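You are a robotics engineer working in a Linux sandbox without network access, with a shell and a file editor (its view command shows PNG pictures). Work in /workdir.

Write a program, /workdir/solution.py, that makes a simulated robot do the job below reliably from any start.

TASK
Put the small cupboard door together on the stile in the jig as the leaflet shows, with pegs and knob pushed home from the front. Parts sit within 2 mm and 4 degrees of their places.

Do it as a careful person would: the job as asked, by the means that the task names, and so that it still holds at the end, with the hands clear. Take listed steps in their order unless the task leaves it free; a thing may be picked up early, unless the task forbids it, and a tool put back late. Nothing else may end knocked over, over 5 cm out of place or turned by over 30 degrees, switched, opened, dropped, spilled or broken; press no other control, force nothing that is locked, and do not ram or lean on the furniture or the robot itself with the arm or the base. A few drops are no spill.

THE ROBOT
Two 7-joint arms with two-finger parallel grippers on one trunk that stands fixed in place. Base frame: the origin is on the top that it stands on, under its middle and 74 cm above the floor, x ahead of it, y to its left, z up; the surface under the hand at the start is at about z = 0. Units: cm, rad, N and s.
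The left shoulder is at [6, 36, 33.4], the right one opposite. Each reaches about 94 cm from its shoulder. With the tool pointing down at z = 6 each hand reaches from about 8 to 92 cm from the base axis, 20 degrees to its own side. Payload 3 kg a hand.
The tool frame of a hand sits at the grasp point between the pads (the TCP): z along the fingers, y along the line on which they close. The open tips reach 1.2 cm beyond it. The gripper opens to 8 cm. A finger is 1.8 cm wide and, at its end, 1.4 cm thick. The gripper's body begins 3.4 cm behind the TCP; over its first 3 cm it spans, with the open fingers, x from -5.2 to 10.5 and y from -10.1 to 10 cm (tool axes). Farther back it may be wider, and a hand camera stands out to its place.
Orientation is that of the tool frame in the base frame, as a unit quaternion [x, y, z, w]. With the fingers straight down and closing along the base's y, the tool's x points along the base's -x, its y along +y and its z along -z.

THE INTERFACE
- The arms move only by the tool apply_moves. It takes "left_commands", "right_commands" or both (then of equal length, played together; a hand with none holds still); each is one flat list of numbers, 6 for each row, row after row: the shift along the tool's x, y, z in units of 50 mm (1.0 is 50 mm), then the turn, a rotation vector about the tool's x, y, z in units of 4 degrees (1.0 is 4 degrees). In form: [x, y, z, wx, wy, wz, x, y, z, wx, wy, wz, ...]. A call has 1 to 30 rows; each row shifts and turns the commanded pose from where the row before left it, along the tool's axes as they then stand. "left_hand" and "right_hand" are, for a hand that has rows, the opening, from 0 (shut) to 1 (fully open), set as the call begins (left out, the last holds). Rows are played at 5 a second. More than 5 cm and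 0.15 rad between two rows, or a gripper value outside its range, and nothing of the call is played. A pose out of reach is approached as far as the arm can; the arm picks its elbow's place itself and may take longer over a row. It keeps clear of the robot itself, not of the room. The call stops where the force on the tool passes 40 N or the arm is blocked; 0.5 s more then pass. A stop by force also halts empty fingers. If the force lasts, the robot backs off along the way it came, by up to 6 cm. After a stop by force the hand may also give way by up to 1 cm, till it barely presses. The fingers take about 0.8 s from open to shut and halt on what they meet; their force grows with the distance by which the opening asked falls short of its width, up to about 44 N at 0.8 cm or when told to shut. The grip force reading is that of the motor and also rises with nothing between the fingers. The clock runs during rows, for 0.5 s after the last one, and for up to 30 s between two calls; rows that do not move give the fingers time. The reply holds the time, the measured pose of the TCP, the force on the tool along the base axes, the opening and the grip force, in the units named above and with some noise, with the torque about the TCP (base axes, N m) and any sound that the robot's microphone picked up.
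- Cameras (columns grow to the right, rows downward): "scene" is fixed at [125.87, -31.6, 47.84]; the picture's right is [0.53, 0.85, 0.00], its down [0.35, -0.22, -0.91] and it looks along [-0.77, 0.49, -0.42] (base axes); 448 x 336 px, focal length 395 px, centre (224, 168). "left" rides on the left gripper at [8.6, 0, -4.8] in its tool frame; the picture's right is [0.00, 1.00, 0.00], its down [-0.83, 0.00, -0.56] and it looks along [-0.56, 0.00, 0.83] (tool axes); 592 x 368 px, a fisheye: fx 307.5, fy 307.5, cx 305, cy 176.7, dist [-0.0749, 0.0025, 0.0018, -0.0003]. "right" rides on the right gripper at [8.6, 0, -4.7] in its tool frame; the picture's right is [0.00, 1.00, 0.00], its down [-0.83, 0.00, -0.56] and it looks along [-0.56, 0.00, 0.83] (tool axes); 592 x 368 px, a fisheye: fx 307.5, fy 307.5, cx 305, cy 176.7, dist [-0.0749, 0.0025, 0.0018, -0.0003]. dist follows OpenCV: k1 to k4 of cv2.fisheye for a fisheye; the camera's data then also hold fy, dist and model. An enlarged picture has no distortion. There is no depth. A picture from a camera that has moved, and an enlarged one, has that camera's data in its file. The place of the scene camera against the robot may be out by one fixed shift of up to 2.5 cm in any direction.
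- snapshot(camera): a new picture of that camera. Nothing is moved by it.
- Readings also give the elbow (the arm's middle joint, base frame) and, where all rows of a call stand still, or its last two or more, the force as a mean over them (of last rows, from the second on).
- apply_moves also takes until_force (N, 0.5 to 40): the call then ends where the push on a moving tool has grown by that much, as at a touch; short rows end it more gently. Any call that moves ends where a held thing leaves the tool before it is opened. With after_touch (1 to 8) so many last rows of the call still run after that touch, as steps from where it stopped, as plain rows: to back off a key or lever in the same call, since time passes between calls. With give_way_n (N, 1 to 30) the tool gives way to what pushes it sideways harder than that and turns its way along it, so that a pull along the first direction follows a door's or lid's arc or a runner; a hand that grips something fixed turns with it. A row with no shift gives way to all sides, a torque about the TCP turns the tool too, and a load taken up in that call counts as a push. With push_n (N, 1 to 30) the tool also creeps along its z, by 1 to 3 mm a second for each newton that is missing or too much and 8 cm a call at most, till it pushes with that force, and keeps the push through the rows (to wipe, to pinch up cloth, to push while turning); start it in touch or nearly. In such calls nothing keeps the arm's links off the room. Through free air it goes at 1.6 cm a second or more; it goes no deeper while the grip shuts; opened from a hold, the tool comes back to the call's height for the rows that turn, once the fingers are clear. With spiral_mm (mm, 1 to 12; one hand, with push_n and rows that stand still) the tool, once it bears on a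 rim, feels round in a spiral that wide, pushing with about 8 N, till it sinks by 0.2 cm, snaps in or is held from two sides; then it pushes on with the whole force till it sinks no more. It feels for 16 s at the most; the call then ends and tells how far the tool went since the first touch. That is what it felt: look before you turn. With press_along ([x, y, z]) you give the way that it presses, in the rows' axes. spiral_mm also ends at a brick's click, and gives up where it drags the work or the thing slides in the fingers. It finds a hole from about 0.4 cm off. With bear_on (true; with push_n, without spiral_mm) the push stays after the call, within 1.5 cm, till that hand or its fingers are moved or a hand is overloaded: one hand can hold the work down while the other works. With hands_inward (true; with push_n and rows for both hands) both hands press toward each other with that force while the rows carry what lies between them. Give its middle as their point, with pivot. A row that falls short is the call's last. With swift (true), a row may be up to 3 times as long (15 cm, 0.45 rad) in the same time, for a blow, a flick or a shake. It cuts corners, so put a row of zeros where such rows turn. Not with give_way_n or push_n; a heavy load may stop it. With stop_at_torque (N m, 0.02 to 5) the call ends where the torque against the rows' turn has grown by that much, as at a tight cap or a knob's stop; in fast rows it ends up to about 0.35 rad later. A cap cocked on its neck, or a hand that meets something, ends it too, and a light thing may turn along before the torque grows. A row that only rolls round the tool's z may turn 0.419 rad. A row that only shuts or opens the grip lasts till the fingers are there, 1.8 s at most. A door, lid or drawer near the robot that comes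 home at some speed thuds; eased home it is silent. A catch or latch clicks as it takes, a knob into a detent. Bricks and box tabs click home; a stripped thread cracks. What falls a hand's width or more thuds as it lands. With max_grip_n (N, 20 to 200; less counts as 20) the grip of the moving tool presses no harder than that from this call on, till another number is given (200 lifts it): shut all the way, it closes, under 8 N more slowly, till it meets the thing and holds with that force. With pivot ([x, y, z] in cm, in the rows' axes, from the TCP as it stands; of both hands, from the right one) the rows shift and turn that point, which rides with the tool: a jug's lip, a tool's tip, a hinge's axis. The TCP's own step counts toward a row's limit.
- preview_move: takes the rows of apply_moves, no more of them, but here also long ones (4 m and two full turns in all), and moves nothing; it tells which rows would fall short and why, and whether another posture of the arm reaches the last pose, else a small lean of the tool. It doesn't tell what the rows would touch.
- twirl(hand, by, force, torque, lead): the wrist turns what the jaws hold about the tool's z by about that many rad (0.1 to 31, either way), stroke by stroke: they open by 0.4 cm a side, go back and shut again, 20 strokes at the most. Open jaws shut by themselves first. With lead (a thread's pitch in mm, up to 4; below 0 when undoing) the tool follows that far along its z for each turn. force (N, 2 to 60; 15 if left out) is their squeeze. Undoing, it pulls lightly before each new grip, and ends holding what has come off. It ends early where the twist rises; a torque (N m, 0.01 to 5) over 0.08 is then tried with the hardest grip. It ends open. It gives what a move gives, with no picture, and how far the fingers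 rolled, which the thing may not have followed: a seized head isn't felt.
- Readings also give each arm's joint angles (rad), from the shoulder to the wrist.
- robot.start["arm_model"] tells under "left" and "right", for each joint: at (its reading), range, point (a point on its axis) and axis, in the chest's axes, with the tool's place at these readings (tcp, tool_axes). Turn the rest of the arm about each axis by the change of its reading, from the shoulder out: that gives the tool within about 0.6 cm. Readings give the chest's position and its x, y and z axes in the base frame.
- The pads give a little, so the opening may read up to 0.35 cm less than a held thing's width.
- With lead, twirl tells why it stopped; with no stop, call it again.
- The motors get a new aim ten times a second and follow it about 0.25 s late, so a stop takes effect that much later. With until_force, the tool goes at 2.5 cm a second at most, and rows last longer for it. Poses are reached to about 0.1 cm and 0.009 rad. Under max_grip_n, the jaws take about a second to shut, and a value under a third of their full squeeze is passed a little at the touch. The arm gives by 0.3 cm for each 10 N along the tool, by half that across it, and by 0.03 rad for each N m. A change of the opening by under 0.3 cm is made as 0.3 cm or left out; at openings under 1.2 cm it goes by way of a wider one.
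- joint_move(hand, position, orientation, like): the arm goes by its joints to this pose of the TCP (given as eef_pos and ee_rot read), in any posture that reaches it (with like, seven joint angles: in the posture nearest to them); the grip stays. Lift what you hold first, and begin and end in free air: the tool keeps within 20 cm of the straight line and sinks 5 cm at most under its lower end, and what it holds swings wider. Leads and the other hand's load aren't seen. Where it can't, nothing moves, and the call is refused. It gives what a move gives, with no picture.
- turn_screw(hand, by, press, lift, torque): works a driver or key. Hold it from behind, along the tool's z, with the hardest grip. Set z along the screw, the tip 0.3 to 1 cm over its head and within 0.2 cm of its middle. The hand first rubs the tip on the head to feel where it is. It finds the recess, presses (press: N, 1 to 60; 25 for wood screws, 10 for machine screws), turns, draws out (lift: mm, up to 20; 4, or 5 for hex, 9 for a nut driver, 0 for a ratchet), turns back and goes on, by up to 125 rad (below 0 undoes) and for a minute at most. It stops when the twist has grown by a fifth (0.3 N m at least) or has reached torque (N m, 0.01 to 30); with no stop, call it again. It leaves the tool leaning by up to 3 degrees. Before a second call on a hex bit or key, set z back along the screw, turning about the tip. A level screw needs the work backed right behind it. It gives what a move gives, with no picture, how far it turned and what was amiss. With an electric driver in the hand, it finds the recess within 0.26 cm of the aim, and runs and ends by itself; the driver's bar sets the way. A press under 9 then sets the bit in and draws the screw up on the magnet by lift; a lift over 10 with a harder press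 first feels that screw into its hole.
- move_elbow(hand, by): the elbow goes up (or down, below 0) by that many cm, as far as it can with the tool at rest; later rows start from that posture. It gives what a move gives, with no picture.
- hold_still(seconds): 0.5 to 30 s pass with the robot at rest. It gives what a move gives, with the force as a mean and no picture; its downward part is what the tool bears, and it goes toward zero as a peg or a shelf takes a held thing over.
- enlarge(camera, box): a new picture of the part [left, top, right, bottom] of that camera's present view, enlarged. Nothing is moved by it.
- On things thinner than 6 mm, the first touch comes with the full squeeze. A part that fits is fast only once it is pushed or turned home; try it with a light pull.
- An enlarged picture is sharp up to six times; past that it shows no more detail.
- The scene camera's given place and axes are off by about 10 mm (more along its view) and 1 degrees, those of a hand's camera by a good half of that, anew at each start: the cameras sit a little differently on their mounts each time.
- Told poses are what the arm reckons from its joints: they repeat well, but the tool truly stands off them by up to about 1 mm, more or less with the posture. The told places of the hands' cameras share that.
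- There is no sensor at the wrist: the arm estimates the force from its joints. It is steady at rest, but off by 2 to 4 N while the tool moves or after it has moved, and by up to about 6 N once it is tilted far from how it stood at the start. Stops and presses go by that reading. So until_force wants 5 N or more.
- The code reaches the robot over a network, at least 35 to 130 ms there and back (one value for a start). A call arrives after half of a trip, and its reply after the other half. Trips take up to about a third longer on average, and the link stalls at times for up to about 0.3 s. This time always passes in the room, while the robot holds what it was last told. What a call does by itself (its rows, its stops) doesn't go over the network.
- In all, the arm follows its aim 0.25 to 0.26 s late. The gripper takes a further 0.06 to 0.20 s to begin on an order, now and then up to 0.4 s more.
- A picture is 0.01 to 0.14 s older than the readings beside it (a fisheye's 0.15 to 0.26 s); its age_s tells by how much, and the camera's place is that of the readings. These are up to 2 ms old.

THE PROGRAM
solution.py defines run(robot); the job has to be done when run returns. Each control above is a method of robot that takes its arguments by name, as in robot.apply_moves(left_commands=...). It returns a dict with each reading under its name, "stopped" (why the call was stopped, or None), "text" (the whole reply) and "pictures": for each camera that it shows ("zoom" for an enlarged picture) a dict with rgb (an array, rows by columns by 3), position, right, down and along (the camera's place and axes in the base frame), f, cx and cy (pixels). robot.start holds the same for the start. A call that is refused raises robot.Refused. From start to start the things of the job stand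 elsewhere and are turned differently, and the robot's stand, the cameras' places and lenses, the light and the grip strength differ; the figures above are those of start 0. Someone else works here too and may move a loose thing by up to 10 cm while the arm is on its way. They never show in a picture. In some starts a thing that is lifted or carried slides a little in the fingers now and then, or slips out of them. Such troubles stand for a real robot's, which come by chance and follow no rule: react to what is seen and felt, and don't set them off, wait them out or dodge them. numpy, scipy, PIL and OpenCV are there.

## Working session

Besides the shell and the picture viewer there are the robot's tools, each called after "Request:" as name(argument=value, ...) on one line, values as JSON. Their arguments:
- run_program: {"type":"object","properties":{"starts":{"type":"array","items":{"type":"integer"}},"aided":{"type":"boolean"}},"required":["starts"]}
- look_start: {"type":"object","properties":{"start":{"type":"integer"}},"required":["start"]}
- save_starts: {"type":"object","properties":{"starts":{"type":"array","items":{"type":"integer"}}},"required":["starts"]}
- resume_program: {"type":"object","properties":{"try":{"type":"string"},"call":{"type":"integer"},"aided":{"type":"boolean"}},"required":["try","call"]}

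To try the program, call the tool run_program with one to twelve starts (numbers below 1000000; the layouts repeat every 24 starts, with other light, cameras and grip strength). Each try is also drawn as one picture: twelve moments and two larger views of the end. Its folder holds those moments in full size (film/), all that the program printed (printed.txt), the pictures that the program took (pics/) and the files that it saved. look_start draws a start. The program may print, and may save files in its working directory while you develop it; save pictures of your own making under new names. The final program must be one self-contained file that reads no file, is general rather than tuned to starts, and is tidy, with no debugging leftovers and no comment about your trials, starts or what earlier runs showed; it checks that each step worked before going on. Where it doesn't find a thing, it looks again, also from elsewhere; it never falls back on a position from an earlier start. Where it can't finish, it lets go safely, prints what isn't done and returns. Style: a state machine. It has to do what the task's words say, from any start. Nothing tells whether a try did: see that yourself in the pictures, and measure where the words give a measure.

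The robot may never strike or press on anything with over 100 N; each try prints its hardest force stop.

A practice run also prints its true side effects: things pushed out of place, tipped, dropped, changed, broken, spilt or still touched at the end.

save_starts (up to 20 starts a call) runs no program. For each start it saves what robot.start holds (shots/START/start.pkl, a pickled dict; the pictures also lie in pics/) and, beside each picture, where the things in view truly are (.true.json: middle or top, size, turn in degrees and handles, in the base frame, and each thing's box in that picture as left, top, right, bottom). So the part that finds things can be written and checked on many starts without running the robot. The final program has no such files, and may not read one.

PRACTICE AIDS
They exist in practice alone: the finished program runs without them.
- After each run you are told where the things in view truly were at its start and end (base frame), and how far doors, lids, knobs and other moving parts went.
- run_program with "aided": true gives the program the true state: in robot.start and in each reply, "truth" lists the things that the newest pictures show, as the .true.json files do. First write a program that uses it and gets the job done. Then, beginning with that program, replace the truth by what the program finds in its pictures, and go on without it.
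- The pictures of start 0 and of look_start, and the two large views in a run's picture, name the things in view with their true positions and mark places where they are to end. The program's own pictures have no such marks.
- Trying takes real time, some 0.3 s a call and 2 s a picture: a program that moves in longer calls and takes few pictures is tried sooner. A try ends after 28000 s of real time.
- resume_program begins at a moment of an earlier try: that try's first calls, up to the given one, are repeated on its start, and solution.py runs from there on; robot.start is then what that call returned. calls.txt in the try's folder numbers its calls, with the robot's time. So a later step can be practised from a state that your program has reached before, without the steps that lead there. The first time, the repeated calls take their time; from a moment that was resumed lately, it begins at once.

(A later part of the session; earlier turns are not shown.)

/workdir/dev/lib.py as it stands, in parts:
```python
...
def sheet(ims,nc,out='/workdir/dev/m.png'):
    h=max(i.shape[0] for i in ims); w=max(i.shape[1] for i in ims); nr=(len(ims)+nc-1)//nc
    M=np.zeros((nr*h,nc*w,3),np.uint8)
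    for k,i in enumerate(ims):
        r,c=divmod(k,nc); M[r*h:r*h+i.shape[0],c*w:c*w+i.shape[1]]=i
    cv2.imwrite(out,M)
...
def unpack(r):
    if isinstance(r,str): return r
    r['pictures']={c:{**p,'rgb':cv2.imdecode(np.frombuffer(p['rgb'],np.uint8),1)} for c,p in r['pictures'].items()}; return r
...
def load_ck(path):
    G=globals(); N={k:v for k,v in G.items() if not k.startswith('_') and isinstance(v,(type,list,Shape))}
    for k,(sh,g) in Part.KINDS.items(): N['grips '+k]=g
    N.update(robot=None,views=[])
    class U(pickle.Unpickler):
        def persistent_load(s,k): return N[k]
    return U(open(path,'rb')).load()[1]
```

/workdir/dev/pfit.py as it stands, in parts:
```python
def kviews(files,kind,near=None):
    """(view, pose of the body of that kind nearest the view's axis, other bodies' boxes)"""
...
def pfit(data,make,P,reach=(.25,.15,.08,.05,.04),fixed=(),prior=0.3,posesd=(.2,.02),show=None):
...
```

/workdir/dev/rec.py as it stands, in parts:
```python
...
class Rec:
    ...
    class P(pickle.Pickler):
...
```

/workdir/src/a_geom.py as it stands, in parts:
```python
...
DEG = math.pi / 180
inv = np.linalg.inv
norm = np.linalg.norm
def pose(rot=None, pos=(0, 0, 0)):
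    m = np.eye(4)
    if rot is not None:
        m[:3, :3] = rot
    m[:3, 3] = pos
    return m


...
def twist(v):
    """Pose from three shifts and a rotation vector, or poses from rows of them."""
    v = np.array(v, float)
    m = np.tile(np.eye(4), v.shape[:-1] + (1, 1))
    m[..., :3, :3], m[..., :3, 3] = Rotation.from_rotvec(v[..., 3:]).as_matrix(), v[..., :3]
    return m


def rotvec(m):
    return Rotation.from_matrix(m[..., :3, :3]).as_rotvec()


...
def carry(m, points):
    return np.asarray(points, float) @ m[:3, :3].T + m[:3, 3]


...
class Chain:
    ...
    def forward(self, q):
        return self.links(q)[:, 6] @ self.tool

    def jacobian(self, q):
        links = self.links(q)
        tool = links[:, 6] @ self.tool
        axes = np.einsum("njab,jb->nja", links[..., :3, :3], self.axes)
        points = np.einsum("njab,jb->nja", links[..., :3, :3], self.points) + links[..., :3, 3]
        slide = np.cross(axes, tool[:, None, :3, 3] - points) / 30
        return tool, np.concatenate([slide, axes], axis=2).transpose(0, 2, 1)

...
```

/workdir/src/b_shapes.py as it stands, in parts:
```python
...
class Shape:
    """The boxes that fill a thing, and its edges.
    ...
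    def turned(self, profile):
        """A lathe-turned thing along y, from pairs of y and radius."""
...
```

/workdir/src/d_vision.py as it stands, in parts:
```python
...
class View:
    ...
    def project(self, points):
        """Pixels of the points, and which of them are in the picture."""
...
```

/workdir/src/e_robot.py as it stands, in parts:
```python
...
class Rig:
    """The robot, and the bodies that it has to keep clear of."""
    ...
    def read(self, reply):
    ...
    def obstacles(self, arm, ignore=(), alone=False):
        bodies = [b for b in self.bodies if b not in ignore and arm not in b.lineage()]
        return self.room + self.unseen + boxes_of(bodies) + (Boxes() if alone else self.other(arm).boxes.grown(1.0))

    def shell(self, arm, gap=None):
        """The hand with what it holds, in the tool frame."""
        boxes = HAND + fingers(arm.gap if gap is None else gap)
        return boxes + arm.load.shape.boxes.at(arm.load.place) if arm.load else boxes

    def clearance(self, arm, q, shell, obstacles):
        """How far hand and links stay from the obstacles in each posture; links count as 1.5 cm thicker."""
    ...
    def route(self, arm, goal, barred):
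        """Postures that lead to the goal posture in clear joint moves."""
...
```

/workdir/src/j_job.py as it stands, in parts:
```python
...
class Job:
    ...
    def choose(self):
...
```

View /workdir/dev/m.png

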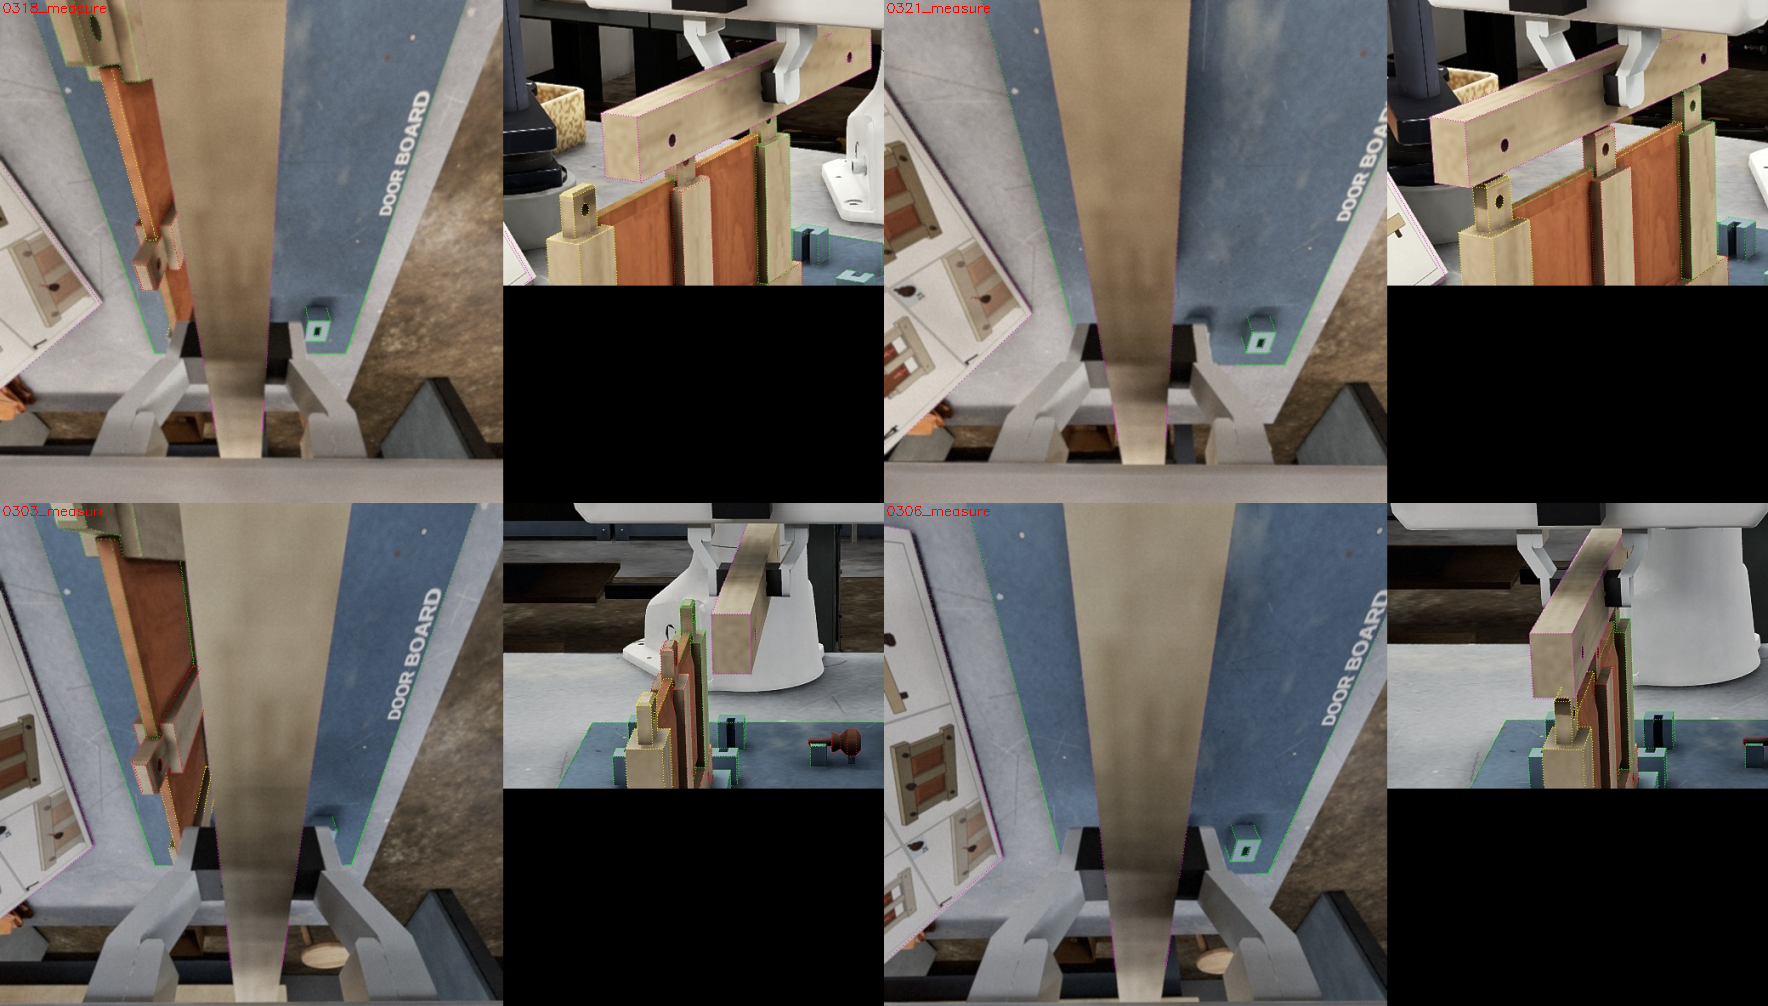

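```bash
cd /workdir; export OMP_NUM_THREADS=1; cat > dev/t24.py <<'E'
exec(open('/workdir/dev/lib.py').read())
D=[]
for d in sorted(glob.glob('/workdir/runs/018_*')):
    f=open(d+'/rec.pkl','rb'); st=unpack(pickle.load(f)[2])
    class R: start=st
    rig=Rig(R); k=0
    while True:
        try: n,kw,r=pickle.load(f)
        except EOFError: break
        k+=1
        if isinstance(r,str): continue
        before={a.name:(a.pose,a.q) for a in rig.arms}; rig.read(r)
        for a in rig.arms:
            m,q=before[a.name]; rows=kw.get(a.name+'_commands'); g=m.copy()
            if rows:
                for row in np.reshape(rows,(-1,6))*([5.]*3+[4*DEG]*3): g=g@twist(row)
            D.append(dict(d=d[-7:],k=k,n=n,arm=a.name,rows=len(rows)//6 if rows else 0,m=m,g=g,e=a.pose,q0=q,q1=a.q,stop=r['stopped'],opt={x:y for x,y in kw.items() if 'comm' not in x},J=a.chain.jacobian(a.q)[1][0]))
pickle.dump(D,open('/workdir/dev/moves.pkl','wb'))
for x in D:
    if x['d']=='start23' and x['arm']=='left' and 298<=x['k']<=350 and (x['rows'] or norm(x['e'][:3,3]-x['m'][:3,3])>0.015):
        print(x['k'],x['n'][:5],x['rows'],x['opt'] if x['n'][0]=='a' else '','move',x['g'][:3,3]-x['m'][:3,3],'err',x['e'][:3,3]-x['g'][:3,3],rotvec(x['e']@inv(x['g'])),bool(x['stop']))
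E
python3 dev/t24.py | cut -c1-170
```

```text
298 apply 1 {'left_hand': 0.0} move [0. 0. 0.] err [0.   0.   0.02] [-0.    -0.     0.008] False
299 apply 6 {} move [0. 0. 6.] err [-0.11  0.01 -0.06] [ 0.002 -0.001  0.001] False
300 joint 0  move [0. 0. 0.] err [-1.26 -7.69 15.77] [-0.005 -0.002 -0.001] False
301 joint 0  move [0. 0. 0.] err [-9.87 -3.68 -0.71] [-0.001  0.003 -0.008] False
302 hold_ 0  move [0. 0. 0.] err [ 0.04  0.02 -0.05] [0.001 0.002 0.002] False
303 apply 4 {} move [ 3.532  3.583 -1.479] err [-0.042  0.047 -0.051] [-0.008 -0.002  0.001] False
304 apply 1 {} move [ 0.042 -0.047  0.051] err [ 0.038 -0.003 -0.011] [0.005 0.003 0.001] False
307 apply 4 {} move [-3.669 -3.531 -1.312] err [-0.011  0.031  0.032] [-0.004  0.    -0.006] False
310 apply 1 {} move [-0.15   0.009 -0.219] err [ 0.02  -0.049  0.069] [0.007 0.002 0.005] False
311 apply 1 {} move [-0.02   0.049 -0.069] err [ 0.02   0.081 -0.081] [-0.003 -0.003 -0.004] False
312 apply 1 {} move [-0.02  -0.081  0.081] err [-0.02  -0.049  0.019] [-0.003 -0.003  0.005] False
313 apply 1 {} move [ 0.02   0.049 -0.019] err [0.03  0.001 0.029] [-0.002  0.005 -0.004] False
314 apply 11 {'until_force': 10} move [-0.017 -0.01  -3.229] err [ 0.057 -0.02   0.429] [ 0.007  0.002 -0.002] True
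315 apply 1 {'left_hand': 0.36} move [0. 0. 0.] err [-0.1   0.03 -0.01] [-0. -0.  0.] False
316 apply 5 {} move [-0.025 -0.096  6.999] err [-0.005  0.136  0.041] [-0.001 -0.002  0.002] False
317 joint 0  move [0. 0. 0.] err [14.71  9.62 -2.26] [-0.959  0.693 -0.963] False
321 apply 1 {'left_hand': 0.4375} move [0. 0. 0.] err [ 0.    0.   -0.01] [ 0.  0. -0.] False
322 joint 0  move [0. 0. 0.] err [-11.52  19.31 -14.63] [-0.343 -0.697 -0.177] False
326 apply 3 {} move [-1.635 -1.536 -2.796] err [-0.005  0.006 -0.034] [-0.002  0.    -0.001] False
327 apply 7 {'until_force': 9} move [-1.637 -1.559 -2.639] err [0.027 0.029 0.049] [-0.004 -0.002 -0.002] False
328 apply 1 {} move [-0.027 -0.029 -0.049] err [ 0.037  0.009 -0.051] [ 0.006 -0.005  0.008] False
329 apply 1 {} move [-0.037 -0.009  0.051] err [-0.053 -0.031  0.029] [ 0.001  0.008 -0.003] False
330 apply 1 {} move [ 0.053  0.031 -0.029] err [ 0.057 -0.041 -0.001] [-0.001 -0.003 -0.003] False
331 apply 1 {} move [-0.057  0.041  0.001] err [-0.033 -0.001  0.029] [-0.002 -0.003 -0.   ] False
332 apply 1 {'left_hand': 0.0} move [0. 0. 0.] err [ 0.   -0.01 -0.01] [-0.002  0.003  0.005] False
333 apply 6 {} move [-0.  0.  6.] err [-0.06  0.03 -0.07] [ 0.003 -0.002 -0.001] False
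334 joint 0  move [0. 0. 0.] err [ 13.44 -27.04  -2.86] [-0.025 -0.036 -0.03 ] False
335 hold_ 0  move [0. 0. 0.] err [-0.01 -0.01 -0.01] [ 0.002 -0.001 -0.002] False
336 apply 2 {} move [-0.624 -0.702  2.542] err [-0.066 -0.098  0.068] [-0.006  0.001  0.004] False
337 apply 1 {} move [ 0.066  0.098 -0.068] err [ 0.044 -0.058 -0.072] [ 0.007  0.006 -0.006] False
338 apply 1 {} move [-0.044  0.058  0.072] err [-0.026 -0.028  0.078] [ 0.003 -0.003  0.003] False
339 apply 1 {} move [ 0.026  0.028 -0.078] err [ 0.024  0.092 -0.072] [-0.006  0.001  0.004] False
342 apply 3 {} move [-1.571 -1.741 -2.534] err [-0.009 -0.059  0.034] [ 0.    -0.006 -0.006] False
343 apply 1 {} move [ 0.009  0.059 -0.034] err [-0.009  0.021  0.004] [-0.005  0.005  0.004] False
346 apply 1 {} move [-0.17  -0.188 -0.001] err [-0.     0.008  0.011] [ 0.006  0.001 -0.005] False
347 apply 1 {} move [ 0.    -0.008 -0.011] err [-0.     0.018  0.001] [-0.002  0.003  0.002] False
348 apply 10 {'until_force': 10} move [-1.925 -1.911 -0.008] err [ 0.265  0.201 -0.012] [ 0.003 -0.008  0.006] False
349 apply 5 {'until_force': 20} move [-0.48  -0.411  0.011] err [0.39  0.351 0.049] [-0.001 -0.004  0.008] False
350 apply 1 {'left_hand': 0.2575} move [0. 0. 0.] err [ 0.   -0.01 -0.02] [ 0. -0.  0.] False
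```

```bash
cd /workdir; export OMP_NUM_THREADS=1; cat > dev/t25.py <<'E'
exec(open('/workdir/dev/lib.py').read())
D=pickle.load(open('/workdir/dev/moves.pkl','rb')); C={}; last={}; P=[]
for x in D:
    key=x['d'],x['arm']
    if x['n']=='joint_move' and x['opt']['hand']==x['arm']:
        C[key]=pose(Rotation.from_quat(x['opt']['orientation']).as_matrix(),x['opt']['position']); last[key]=None
    elif x['stop'] and x['rows']: C[key]=None; last[key]=None
    elif C.get(key) is not None and x['rows']: C[key]=C[key]@inv(x['m'])@x['g']
    else:
        if not(x['n']=='hold_still' and C.get(key) is not None): continue
    if C.get(key) is None: continue
    e=np.r_[x['e'][:3,3]-C[key][:3,3],rotvec(x['e']@inv(C[key]))]
    if x['d']=='start23' and x['arm']=='left' and 300<=x['k']<=347: print(x['k'],x['n'][:5],x['rows'],'move',x['g'][:3,3]-x['m'][:3,3],'eps',e)
    if x['rows'] and last.get(key) is not None and norm(e[:3])<.3: P.append((last[key],e,norm(x['g'][:3,3]-x['m'][:3,3]),x['J'],x['q1']-x['q0']))
    last[key]=e
A=np.array([p[0] for p in P]); B=np.array([p[1] for p in P]); L=np.array([p[2] for p in P])
for lo,hi in ((-1,1e-6),(1e-6,.2),(.2,1.5),(1.5,99)):
    s=(L>lo)&(L<=hi); print(lo,hi,s.sum(),'sd',B[s].std(0),'mean',B[s].mean(0),'corr',[round(np.corrcoef(A[s,k],B[s,k])[0,1],2) for k in range(6)])
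s=L>1.5; M=np.concatenate([(p[3]*np.clip(p[4]/0.01,-1,1))*np.r_[30,30,30,1,1,1][:,None]/np.r_[.05,.05,.05,.004,.004,.004][:,None] for p,k in zip(P,s) if k]); y=(B[s]/np.r_[.05,.05,.05,.004,.004,.004]).ravel()
f=np.linalg.lstsq(M,y,rcond=None)[0]; print(f*1000,y.std(),(y-M@f).std())
E
python3 dev/t25.py | cut -c1-220
```

```text
300 joint 0 move [0. 0. 0.] eps [-0.044  0.043  0.043 -0.002 -0.002 -0.001]
301 joint 0 move [0. 0. 0.] eps [-0.035 -0.063  0.043  0.003 -0.001 -0.001]
302 hold_ 0 move [0. 0. 0.] eps [ 0.005 -0.043 -0.007  0.004  0.001  0.001]
303 apply 4 move [ 3.532  3.583 -1.479] eps [-0.043  0.013 -0.048 -0.004 -0.001  0.002]
304 apply 1 move [ 0.042 -0.047  0.051] eps [-0.005  0.01  -0.058  0.     0.002  0.003]
307 apply 4 move [-3.669 -3.531 -1.312] eps [-0.006  0.03  -0.021 -0.003  0.002 -0.003]
310 apply 1 move [-0.15   0.009 -0.219] eps [ 0.013 -0.02   0.048  0.004  0.003  0.002]
311 apply 1 move [-0.02   0.049 -0.069] eps [ 0.033  0.062 -0.032  0.001  0.001 -0.003]
312 apply 1 move [-0.02  -0.081  0.081] eps [ 0.013  0.012 -0.013 -0.002 -0.002  0.002]
313 apply 1 move [ 0.02   0.049 -0.019] eps [ 0.043  0.013  0.017 -0.004  0.003 -0.003]
317 joint 0 move [0. 0. 0.] eps [ 0.009 -0.037 -0.037 -0.001 -0.003  0.004]
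318 hold_ 0 move [0. 0. 0.] eps [-0.001 -0.047 -0.037  0.001 -0.002  0.003]
321 apply 1 move [0. 0. 0.] eps [-0.001 -0.047 -0.047  0.001 -0.002  0.003]
322 joint 0 move [0. 0. 0.] eps [ 0.     0.002  0.001  0.001  0.002 -0.002]
323 hold_ 0 move [0. 0. 0.] eps [ 0.    -0.008 -0.009  0.001  0.002 -0.002]
326 apply 3 move [-1.635 -1.536 -2.796] eps [-0.012  0.003 -0.041 -0.001  0.002 -0.003]
327 apply 7 move [-1.637 -1.559 -2.639] eps [ 0.006  0.033  0.013 -0.005  0.    -0.005]
328 apply 1 move [-0.027 -0.029 -0.049] eps [ 0.043  0.042 -0.038  0.001 -0.005  0.003]
329 apply 1 move [-0.037 -0.009  0.051] eps [-0.011  0.01  -0.009  0.002  0.003 -0.   ]
330 apply 1 move [ 0.053  0.031 -0.029] eps [ 0.046 -0.031 -0.01   0.001  0.    -0.003]
331 apply 1 move [-0.057  0.041  0.001] eps [ 0.013 -0.032  0.019 -0.002 -0.003 -0.004]
332 apply 1 move [0. 0. 0.] eps [ 0.013 -0.042  0.009 -0.003 -0.     0.002]
333 apply 6 move [-0.  0.  6.] eps [-0.047  0.007 -0.06  -0.001 -0.002  0.001]
334 joint 0 move [0. 0. 0.] eps [ 0.066  0.14  -0.035  0.002 -0.001  0.001]
335 hold_ 0 move [0. 0. 0.] eps [ 0.056  0.13  -0.045  0.004 -0.003 -0.001]
336 apply 2 move [-0.624 -0.702  2.542] eps [-0.017  0.024  0.019 -0.002 -0.002  0.004]
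337 apply 1 move [ 0.066  0.098 -0.068] eps [ 0.027 -0.034 -0.053  0.004  0.005 -0.002]
338 apply 1 move [-0.044  0.058  0.072] eps [ 0.001 -0.062  0.025  0.007  0.001  0.001]
339 apply 1 move [ 0.026  0.028 -0.078] eps [ 0.026  0.031 -0.047  0.001  0.002  0.005]
342 apply 3 move [-1.571 -1.741 -2.534] eps [ 0.021 -0.034 -0.012  0.001 -0.004 -0.   ]
343 apply 1 move [ 0.009  0.059 -0.034] eps [ 0.012 -0.014 -0.008 -0.004  0.001  0.004]
346 apply 1 move [-0.17  -0.188 -0.001] eps [ 0.013 -0.006  0.003  0.002  0.002 -0.002]
347 apply 1 move [ 0.    -0.008 -0.011] eps [ 0.013  0.012  0.004 -0.     0.005 -0.   ]
-1 1e-06 204 sd [0.035 0.035 0.048 0.002 0.002 0.002] mean [ 0.003 -0.001  0.002  0.     0.    -0.   ] corr [np.float64(0.84), np.float64(0.81), np.float64(0.83), np.float64(0.78), np.float64(0.63), np.float64(0.54)]
1e-06 0.2 629 sd [0.037 0.038 0.041 0.003 0.003 0.003] mean [ 0.001 -0.003  0.003  0.     0.     0.   ] corr [np.float64(0.3), np.float64(0.32), np.float64(0.33), np.float64(0.25), np.float64(0.23), np.float64(0.17)]
0.2 1.5 60 sd [0.032 0.036 0.045 0.003 0.003 0.003] mean [ 0.    -0.     0.014  0.001  0.     0.001] corr [np.float64(0.03), np.float64(0.4), np.float64(0.12), np.float64(0.13), np.float64(0.36), np.float64(0.18)]
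1.5 99 418 sd [0.038 0.036 0.049 0.003 0.003 0.003] mean [-0.003 -0.002 -0.     0.     0.    -0.   ] corr [np.float64(0.13), np.float64(0.2), np.float64(0.25), np.float64(0.41), np.float64(0.36), np.float64(0.34)]
[ 0.137  0.118  0.069  0.219  0.008  0.315 -0.015] 0.7505365614958431 0.7420373844559743
```

```bash
cd /workdir; export OMP_NUM_THREADS=1; cat > dev/t26.py <<'E'
import pickle,sys,numpy as np
# moves of things that are not near a hand
for d in sys.argv[1:]:
    f=open(d+'/rec.pkl','rb'); k=-1; prev={}; pk={}
    while True:
        try: n,kw,r=pickle.load(f)
        except EOFError: break
        k+=1
        if isinstance(r,str) or not r.get('truth'): continue
        for t in r['truth']:
            if t['name'] in ('knob stile','door board'):
                c=np.array(t['centre'])
                if t['name'] in prev and np.linalg.norm(c-prev[t['name']])>.15 and c[2]<4 and prev[t['name']][2]<4: print(d,pk[t['name']],k,t['name'],prev[t['name']],c,t['yaw'],r['left_eef_pos'],r['right_eef_pos'])
                prev[t['name']]=c; pk[t['name']]=k
E
python3 dev/t26.py runs/018_*; sed -n '/===== knob stile/,/!!!/p' runs/018_start7/log.txt | cut -c1-160; sed -n '/^\[9[0-9] /,/^\[13[0-9] /p' runs/018_start19/log.txt | cut -c1-160;  sed -n '/===== knob left/,/shut/p' runs/018_start23/log.txt | head -12 | cut -c1-160; ls runs/018_start12/ck
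```

```text
runs/018_start19 466 467 door board [47.   0.3  3.6] [46.8  0.1  3.6] 135.0 [37.82, 5.35, 6.61] [38.96, -48.65, 46.03]
runs/018_start7 257 258 knob stile [54.8  8.1  3. ] [47.   6.1  3. ] 136.0 [39.02, 48.61, 45.98] [54.83, 8.16, 10.49]
[256 t422] ===== knob stile right 0.3 True x [-1.     0.    -0.001] z [ 0.001 -0.002 -1.   ] at [-0.001  5.02  18.625]
[261 t428] align 0.9 0.92 [ 0.038  0.093 -0.012]
[261 t428] seek stile 0.03 0.1 0.09 0.12 [ 0.206  1.095 -0.09   0.03   0.031  0.071]
[261 t428] --- SEARCH
[286 t468] found stile [ 4.084 -4.036  3.033  3.139  0.026  0.   ]
[286 t468] !!! trouble in CHOOSE no hand can get at the stile
[90 t154] pushed 10 left -0.006 [-0.286  1.699  1.797] [ 0.016  0.018 -0.028  0.003 -0.    -0.   ]
[96 t159] align 0.91 0.92 [ 0.103 -0.125  0.031]
[96 t159] out middle rail 0.037 0.69 0.69 0.58 0.57 0.55 0.53 0.49 0.49
[96 t159] ===== end rail left 3.8 True x [-0.001  0.259  0.966] z [ 0.001  0.966 -0.259] at [ 9.993  4.287 10.138]
[104 t178] align 0.93 0.92 [-0.048 -0.053  0.046]
[104 t178] seek rail 0.94 [-0.005  0.001  0.007 -0.002 -0.003 -0.002]
[109 t185] shut 3.14 3.2 [-0.6 -0.4 -1. ]
[110 t187]    [apply_moves stopped] stopped in row 7 (left hand): the held thing left the tool; the commanded pose is now
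[110 t187] !!! trouble in TAKE the rail did not come up
[110 t187] --- RECOVER
[111 t189] ===== end rail left 3.6 True x [-0.001  0.259  0.966] z [ 0.001  0.966 -0.259] at [ 9.993  4.287 10.138]
[116 t197] align 0.95 0.92 [-0.05  -0.047  0.049]
[116 t197] seek rail 0.36 0.63 0.91 [ 0.962  1.123  0.003 -0.002 -0.002  0.093]
[116 t197] ===== end rail left 3.4 True x [ 0.    -0.501 -0.866] z [ 0.001  0.866 -0.501] at [ 9.991  4.289 12.138]
[122 t210] align 0.77 0.73 0.36 0.48 0.75 0.51 0.22 0.73 0.33 0.83 [ 0.    -0.093  0.011]
[122 t210] seek rail 0.91 [-0.008  0.003 -0.004 -0.002  0.001  0.002]
[132 t221] shut 3.16 3.2 [ 0.6  0.1 -0.5]
[504 t715] ===== knob left 1.4 True x [ 0.    -0.82  -0.572] z [ 0.     0.572 -0.82 ] at [-0.016  1.791 18.249]
[511 t728] align 0.64 0.2 0.65 0.4 0.38 0.17 0.42 0.16 0.39 0.73 [0.021 0.223 0.019]
[511 t728] seek knob 0.61 0.61 0.61 0.62 [ 0.005  0.052 -0.056  0.056  0.036  0.084]
[511 t728] --- SEARCH
[536 t769] found knob [25.096 -4.512  3.2   -0.005 -0.402  0.074]
[536 t769] ===== knob left 1.5 True x [ 0.13  -0.867 -0.481] z [ 0.224  0.498 -0.837] at [-0.13   1.838 18.356]
[541 t777] align 0.53 0.3 0.58 0.53 0.4 0.12 0.58 0.12 0.34 0.75 [0.065 0.236 0.038]
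[541 t777] seek knob 0.63 0.63 0.64 0.64 [ 0.017 -0.012 -0.022  0.048  0.067  0.002]
[546 t785] shut 2.06 2.2 [-0.9  1.5  0.3]
0030.pkl
0058.pkl
0088.pkl
0112.pkl
0146.pkl
0182.pkl
0223.pkl
0262.pkl
0296.pkl
0313.pkl
0348.pkl
0350.pkl
0352.pkl
0354.pkl
0388.pkl
0435.pkl
0489.pkl
0534.pkl
0538.pkl
0554.pkl
0568.pkl
0584.pkl
0599.pkl
0613.pkl
```

```bash
cd /workdir; export OMP_NUM_THREADS=1; cat > dev/t27.py <<'E'
exec(open('/workdir/dev/lib.py').read())
job=load_ck('/workdir/runs/018_start12/ck/0348.pkl'); rig=job.rig; job.choose(); arm=job.plan.arm; arm.gap=job.plan.hold.gap
sh,ob=rig.shell(arm),rig.obstacles(arm); q=job.plan.q_pick
print(arm.q,q,rig.clearance(arm,np.array([arm.q,q]),sh,ob)); print(arm.pose,arm.chain.forward(q)[0],rig.right.middle)
s=np.linspace(0,1,12)[:,None]; Q=arm.q+s*(q-arm.q); print(rig.clearance(arm,Q,sh,ob)); print(arm.chain.forward(Q)[:,:3,3].T)
for k in range(6):
    try: print(len(rig.route(arm,q,[])))
    except Trouble as e: print(e)
E
python3 dev/t27.py; cat > dev/t28.py <<'E'
exec(open('/workdir/dev/lib.py').read()); exec(open('/workdir/dev/pfit.py').read())
F=[f'/workdir/runs/018_start{s}/k/{n:04d}_verify.pkl' for s,n in ((23,572),(23,587),(19,649),(19,661),(12,534))]
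D=kviews(F,['knob'])[::2]
def make(P):
    s=Shape(); s.turned([(P['y0'],P['r0']),(P['y1'],P['r1']),(P['y2'],P['r2']),(P['y3'],P['r3']),(P['y4'],P['r4']),(0,P['r5']),(0,.35),(1.75,.35),(1.9,.2)]); return s
pfit(D,make,dict(y0=-2.4,r0=.6,y1=-2,r1=1.1,y2=-1.3,r2=1.1,y3=-.7,r3=.55,y4=-.2,r4=.8,r5=.9),fixed=('r1',),posesd=(.05,.02))
ims=[]
for v,m,_ in D+kviews(['/workdir/runs/018_start5/k/0531_verify.pkl'],['knob'])[:1]:
    c=v.project(carry(m,[0,-1,0]))[0].astype(int); im=v.rgb[max(0,c[1]-80):c[1]+80,max(0,c[0]-80):c[0]+80,::-1]; ims.append(cv2.resize((255*(im/255)**.6).astype('u1'),None,fx=3,fy=3,interpolation=cv2.INTER_CUBIC))
sheet(ims,3)
E
python3 dev/t28.py
```

```text
[ 0.684  1.056 -0.115  0.846  0.204  1.878 -0.08 ] [-0.192  0.245 -0.056  2.488  0.399  1.07  -2.92 ] [2.275 5.   ]
[[-0.607  0.581 -0.542 57.44 ]
 [ 0.541  0.802  0.254 -4.64 ]
 [ 0.582 -0.139 -0.801 15.45 ]
 [ 0.     0.     0.     1.   ]] [[ 0.542  0.707 -0.454 39.941]
 [ 0.541 -0.707 -0.455 39.275]
 [-0.643  0.001 -0.766  8.723]
 [ 0.     0.     0.     1.   ]] [ 38.99 -48.61  46.  ]
[2.275 2.118 5.    5.    5.    5.    5.    5.    5.    5.    5.    5.   ]
[[57.415 59.426 60.667 61.125 60.802 59.718 57.905 55.41  52.293 48.623 44.477 39.941]
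 [-4.69  -0.027  4.823  9.745 14.623 19.349 23.819 27.935 31.61  34.768 37.342 39.275]
 [15.471 14.902 14.317 13.719 13.108 12.488 11.861 11.23  10.597  9.965  9.339  8.723]]
no clear way for the left arm
no clear way for the left arm
no clear way for the left arm
no clear way for the left arm
2
no clear way for the left arm
y0=-2.409(0.008) r0=0.582(0.013) y1=-2.011(0.006) y2=-1.303(0.005) r2=1.093(0.004) y3=-0.706(0.005) r3=0.542(0.004) y4=-0.143(0.007) r4=0.815(0.005) r5=0.789(0.009)
inl [0.86, 0.89, 0.85, 0.89, 0.89]
```

View /workdir/dev/m.png

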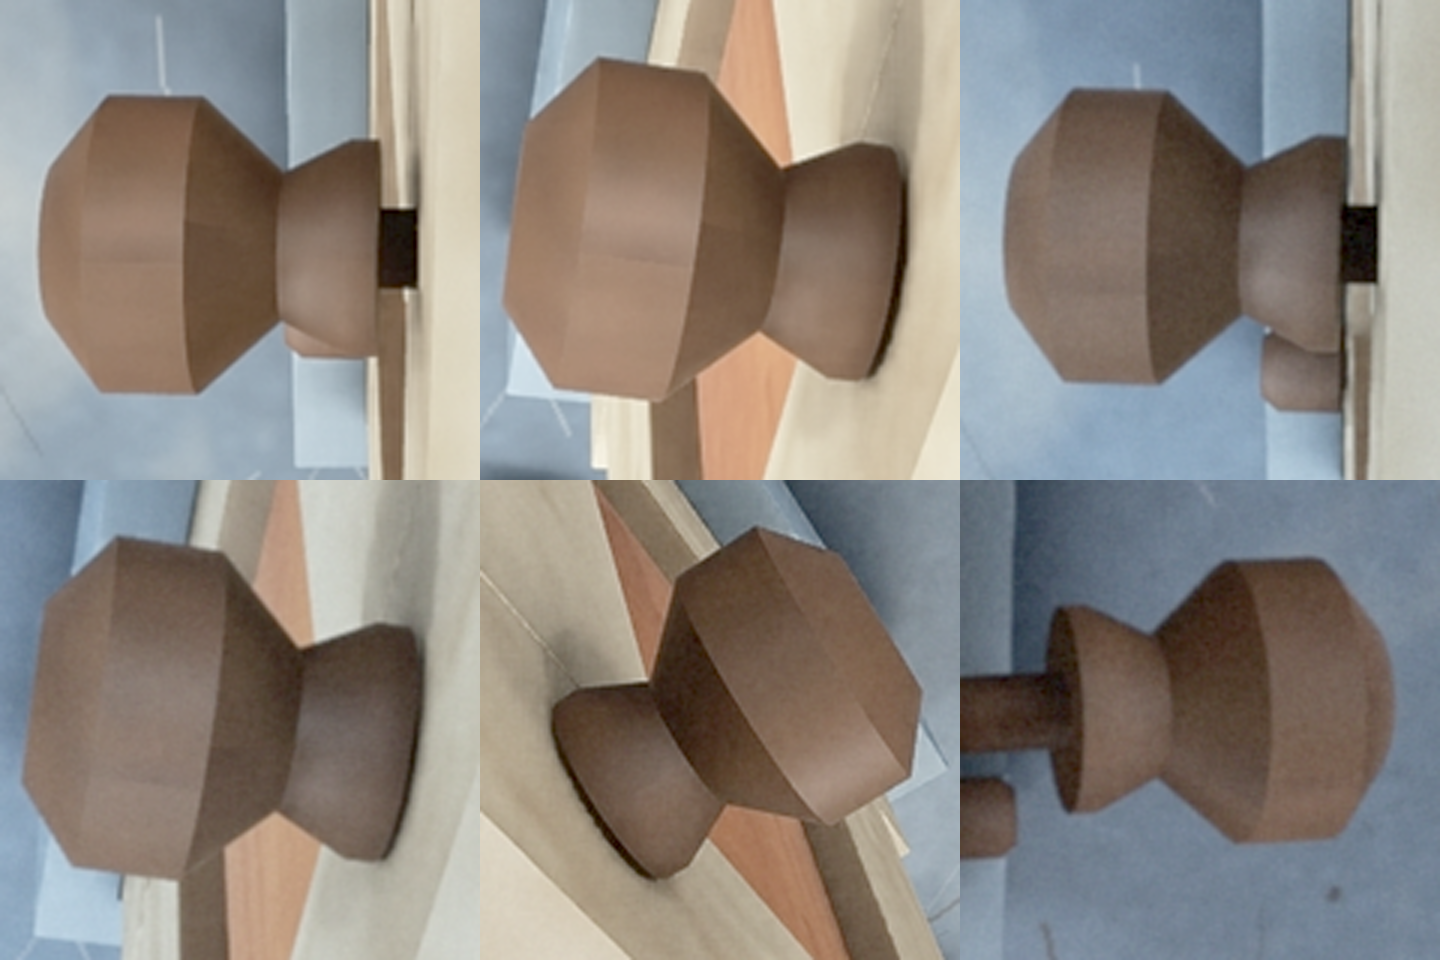

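```bash
cd /workdir; wc -l src/*.py; cat dev/build.sh; cat src/a_geom.py
```

```text
   156 src/a_geom.py
   208 src/b_shapes.py
   127 src/c_models.py
   225 src/d_vision.py
   289 src/e_robot.py
   239 src/f_find.py
   240 src/g_grips.py
   105 src/h_door.py
   315 src/i_bench.py
   448 src/j_job.py
  2352 total
#!/bin/sh
# usage: build.sh [extra files appended before the recorder]; "final" builds without the recorder
cd /workdir
if [ "$1" = final ]; then cat src/*.py | grep -v '# DBG' > solution.py; else cat src/*.py "$@" dev/rec.py > solution.py; fi
python3 -m py_compile solution.py && wc -l solution.py
import collections
import contextlib
import enum
import functools
import itertools
import math

import cv2
import numpy as np
from scipy import ndimage
from scipy.sparse.csgraph import dijkstra
from scipy.spatial.transform import Rotation

# ----------------------------------------------------------------------------
# Geometry helpers (cm, rad; poses are 4 x 4 matrices)
# ----------------------------------------------------------------------------
X, Y, Z = np.eye(3)
DEG = math.pi / 180
inv = np.linalg.inv
norm = np.linalg.norm


def pose(rot=None, pos=(0, 0, 0)):
    m = np.eye(4)
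    if rot is not None:
        m[:3, :3] = rot
    m[:3, 3] = pos
    return m


def shift(x=0.0, y=0.0, z=0.0):
    return pose(None, (x, y, z))


def turn(axis, angle):
    return pose(Rotation.from_rotvec(np.asarray(axis, float) * angle).as_matrix())


def twist(v):
    """Pose from three shifts and a rotation vector, or poses from rows of them."""
    v = np.array(v, float)
    m = np.tile(np.eye(4), v.shape[:-1] + (1, 1))
    m[..., :3, :3], m[..., :3, 3] = Rotation.from_rotvec(v[..., 3:]).as_matrix(), v[..., :3]
    return m


def rotvec(m):
    return Rotation.from_matrix(m[..., :3, :3]).as_rotvec()


def untwist(m):
    return np.concatenate([m[:3, 3], rotvec(m)])


def moved(m, by):
    out = m.copy()
    out[:3, 3] += by
    return out


def carry(m, points):
    return np.asarray(points, float) @ m[:3, :3].T + m[:3, 3]


def unit(v):
    v = np.asarray(v, float)
    return v / np.maximum(norm(v, axis=-1, keepdims=True), 1e-12)


def grid(*axes):
    return np.array(list(itertools.product(*axes)), float)


CORNERS = grid((-1, 1), (-1, 1), (-1, 1))


def frame(z, y, pos):
    """Pose with the given z axis and a y axis as near to y as may be."""
    z = unit(z)
    y = unit(y - z * np.dot(y, z))
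    return pose(np.column_stack([np.cross(y, z), y, z]), pos)


def apart(a, b):
    d = untwist(inv(a) @ b)
    return norm(d[:3]), norm(d[3:])


def between(a, b, s):
    rot = a[:3, :3] @ Rotation.from_rotvec(s * rotvec(inv(a) @ b)).as_matrix()
    return pose(rot, a[:3, 3] + s * (b[:3, 3] - a[:3, 3]))


class Chain:
    """Kinematics of one arm, for many postures at once."""

    def __init__(self, model, chest):
        self.at = np.array(model["at"])
        self.low, self.high = np.array(model["range"]).T
        self.points = carry(chest, model["point"])
        self.axes = unit(np.array(model["axis"]) @ chest[:3, :3].T)
        rot = Rotation.from_matrix(np.array(model["tool_axes"]).T).as_matrix()
        self.tool = chest @ pose(rot, model["tcp"])
        self.skew = np.array([np.cross(np.eye(3), a) for a in self.axes])

    def links(self, q):
        """How each link has moved from the model's posture: (n, 7, 4, 4)."""
        d = np.atleast_2d(q) - self.at
        out = np.zeros((len(d), 7, 4, 4))
        out[:, :, 3, 3] = 1
        rot = (np.eye(3) + np.sin(d)[..., None, None] * self.skew
               + (1 - np.cos(d))[..., None, None] * (self.skew @ self.skew))
        out[:, :, :3, :3] = rot
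        out[:, :, :3, 3] = self.points - np.einsum("njab,jb->nja", rot, self.points)
        for j in range(1, 7):
            out[:, j] = out[:, j - 1] @ out[:, j]
        return out

    def forward(self, q):
        return self.links(q)[:, 6] @ self.tool

    def jacobian(self, q):
        links = self.links(q)
        tool = links[:, 6] @ self.tool
        axes = np.einsum("njab,jb->nja", links[..., :3, :3], self.axes)
        points = np.einsum("njab,jb->nja", links[..., :3, :3], self.points) + links[..., :3, 3]
        slide = np.cross(axes, tool[:, None, :3, 3] - points) / 30
        return tool, np.concatenate([slide, axes], axis=2).transpose(0, 2, 1)

    def solve(self, goals, seeds, steps=40, centre=0.0):
        """Postures for the goals from the seeds, and which of them arrived."""
        q = np.array(seeds, float).reshape(-1, 7)
        goals = np.broadcast_to(goals, (len(q), 4, 4))
        low, high = self.low + 0.04, self.high - 0.04
        for step in range(steps + 1):
            tool, jac = self.jacobian(q)
            err = np.concatenate([(goals[:, :3, 3] - tool[:, :3, 3]) / 30,
                                  rotvec(goals[:, :3, :3] @ tool[:, :3, :3].transpose(0, 2, 1))], axis=1)
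            size = norm(err, axis=1)
            if step == steps or (size.max() < 2e-4 and not centre):
                break
            free = np.clip(np.minimum(q - low, high - q) / 0.15, 0.05, 1)
            weighted = jac * free[:, None, :]
            square = weighted @ jac.transpose(0, 2, 1) + (1e-4 + 0.05 * size ** 2)[:, None, None] * np.eye(6)
            wish = np.zeros_like(q)
            if centre and step < steps - 6:
                wish = centre * (np.exp((self.low - q) / 0.35) - np.exp((q - self.high) / 0.35))
                err = err - np.einsum("nab,nb->na", jac, wish)
            dq = wish + np.einsum("nab,na->nb", weighted, np.linalg.solve(square, err[..., None])[..., 0])
            dq *= np.minimum(1, 0.6 / np.maximum(np.abs(dq).max(axis=1), 1e-9))[:, None]
            q = np.clip(q + dq, low, high)
        return q, size < 2e-3

    def room(self, q):
        """Distance of the nearest joint from its limit."""
        return np.minimum(q - self.low, self.high - q).min(axis=-1)
```

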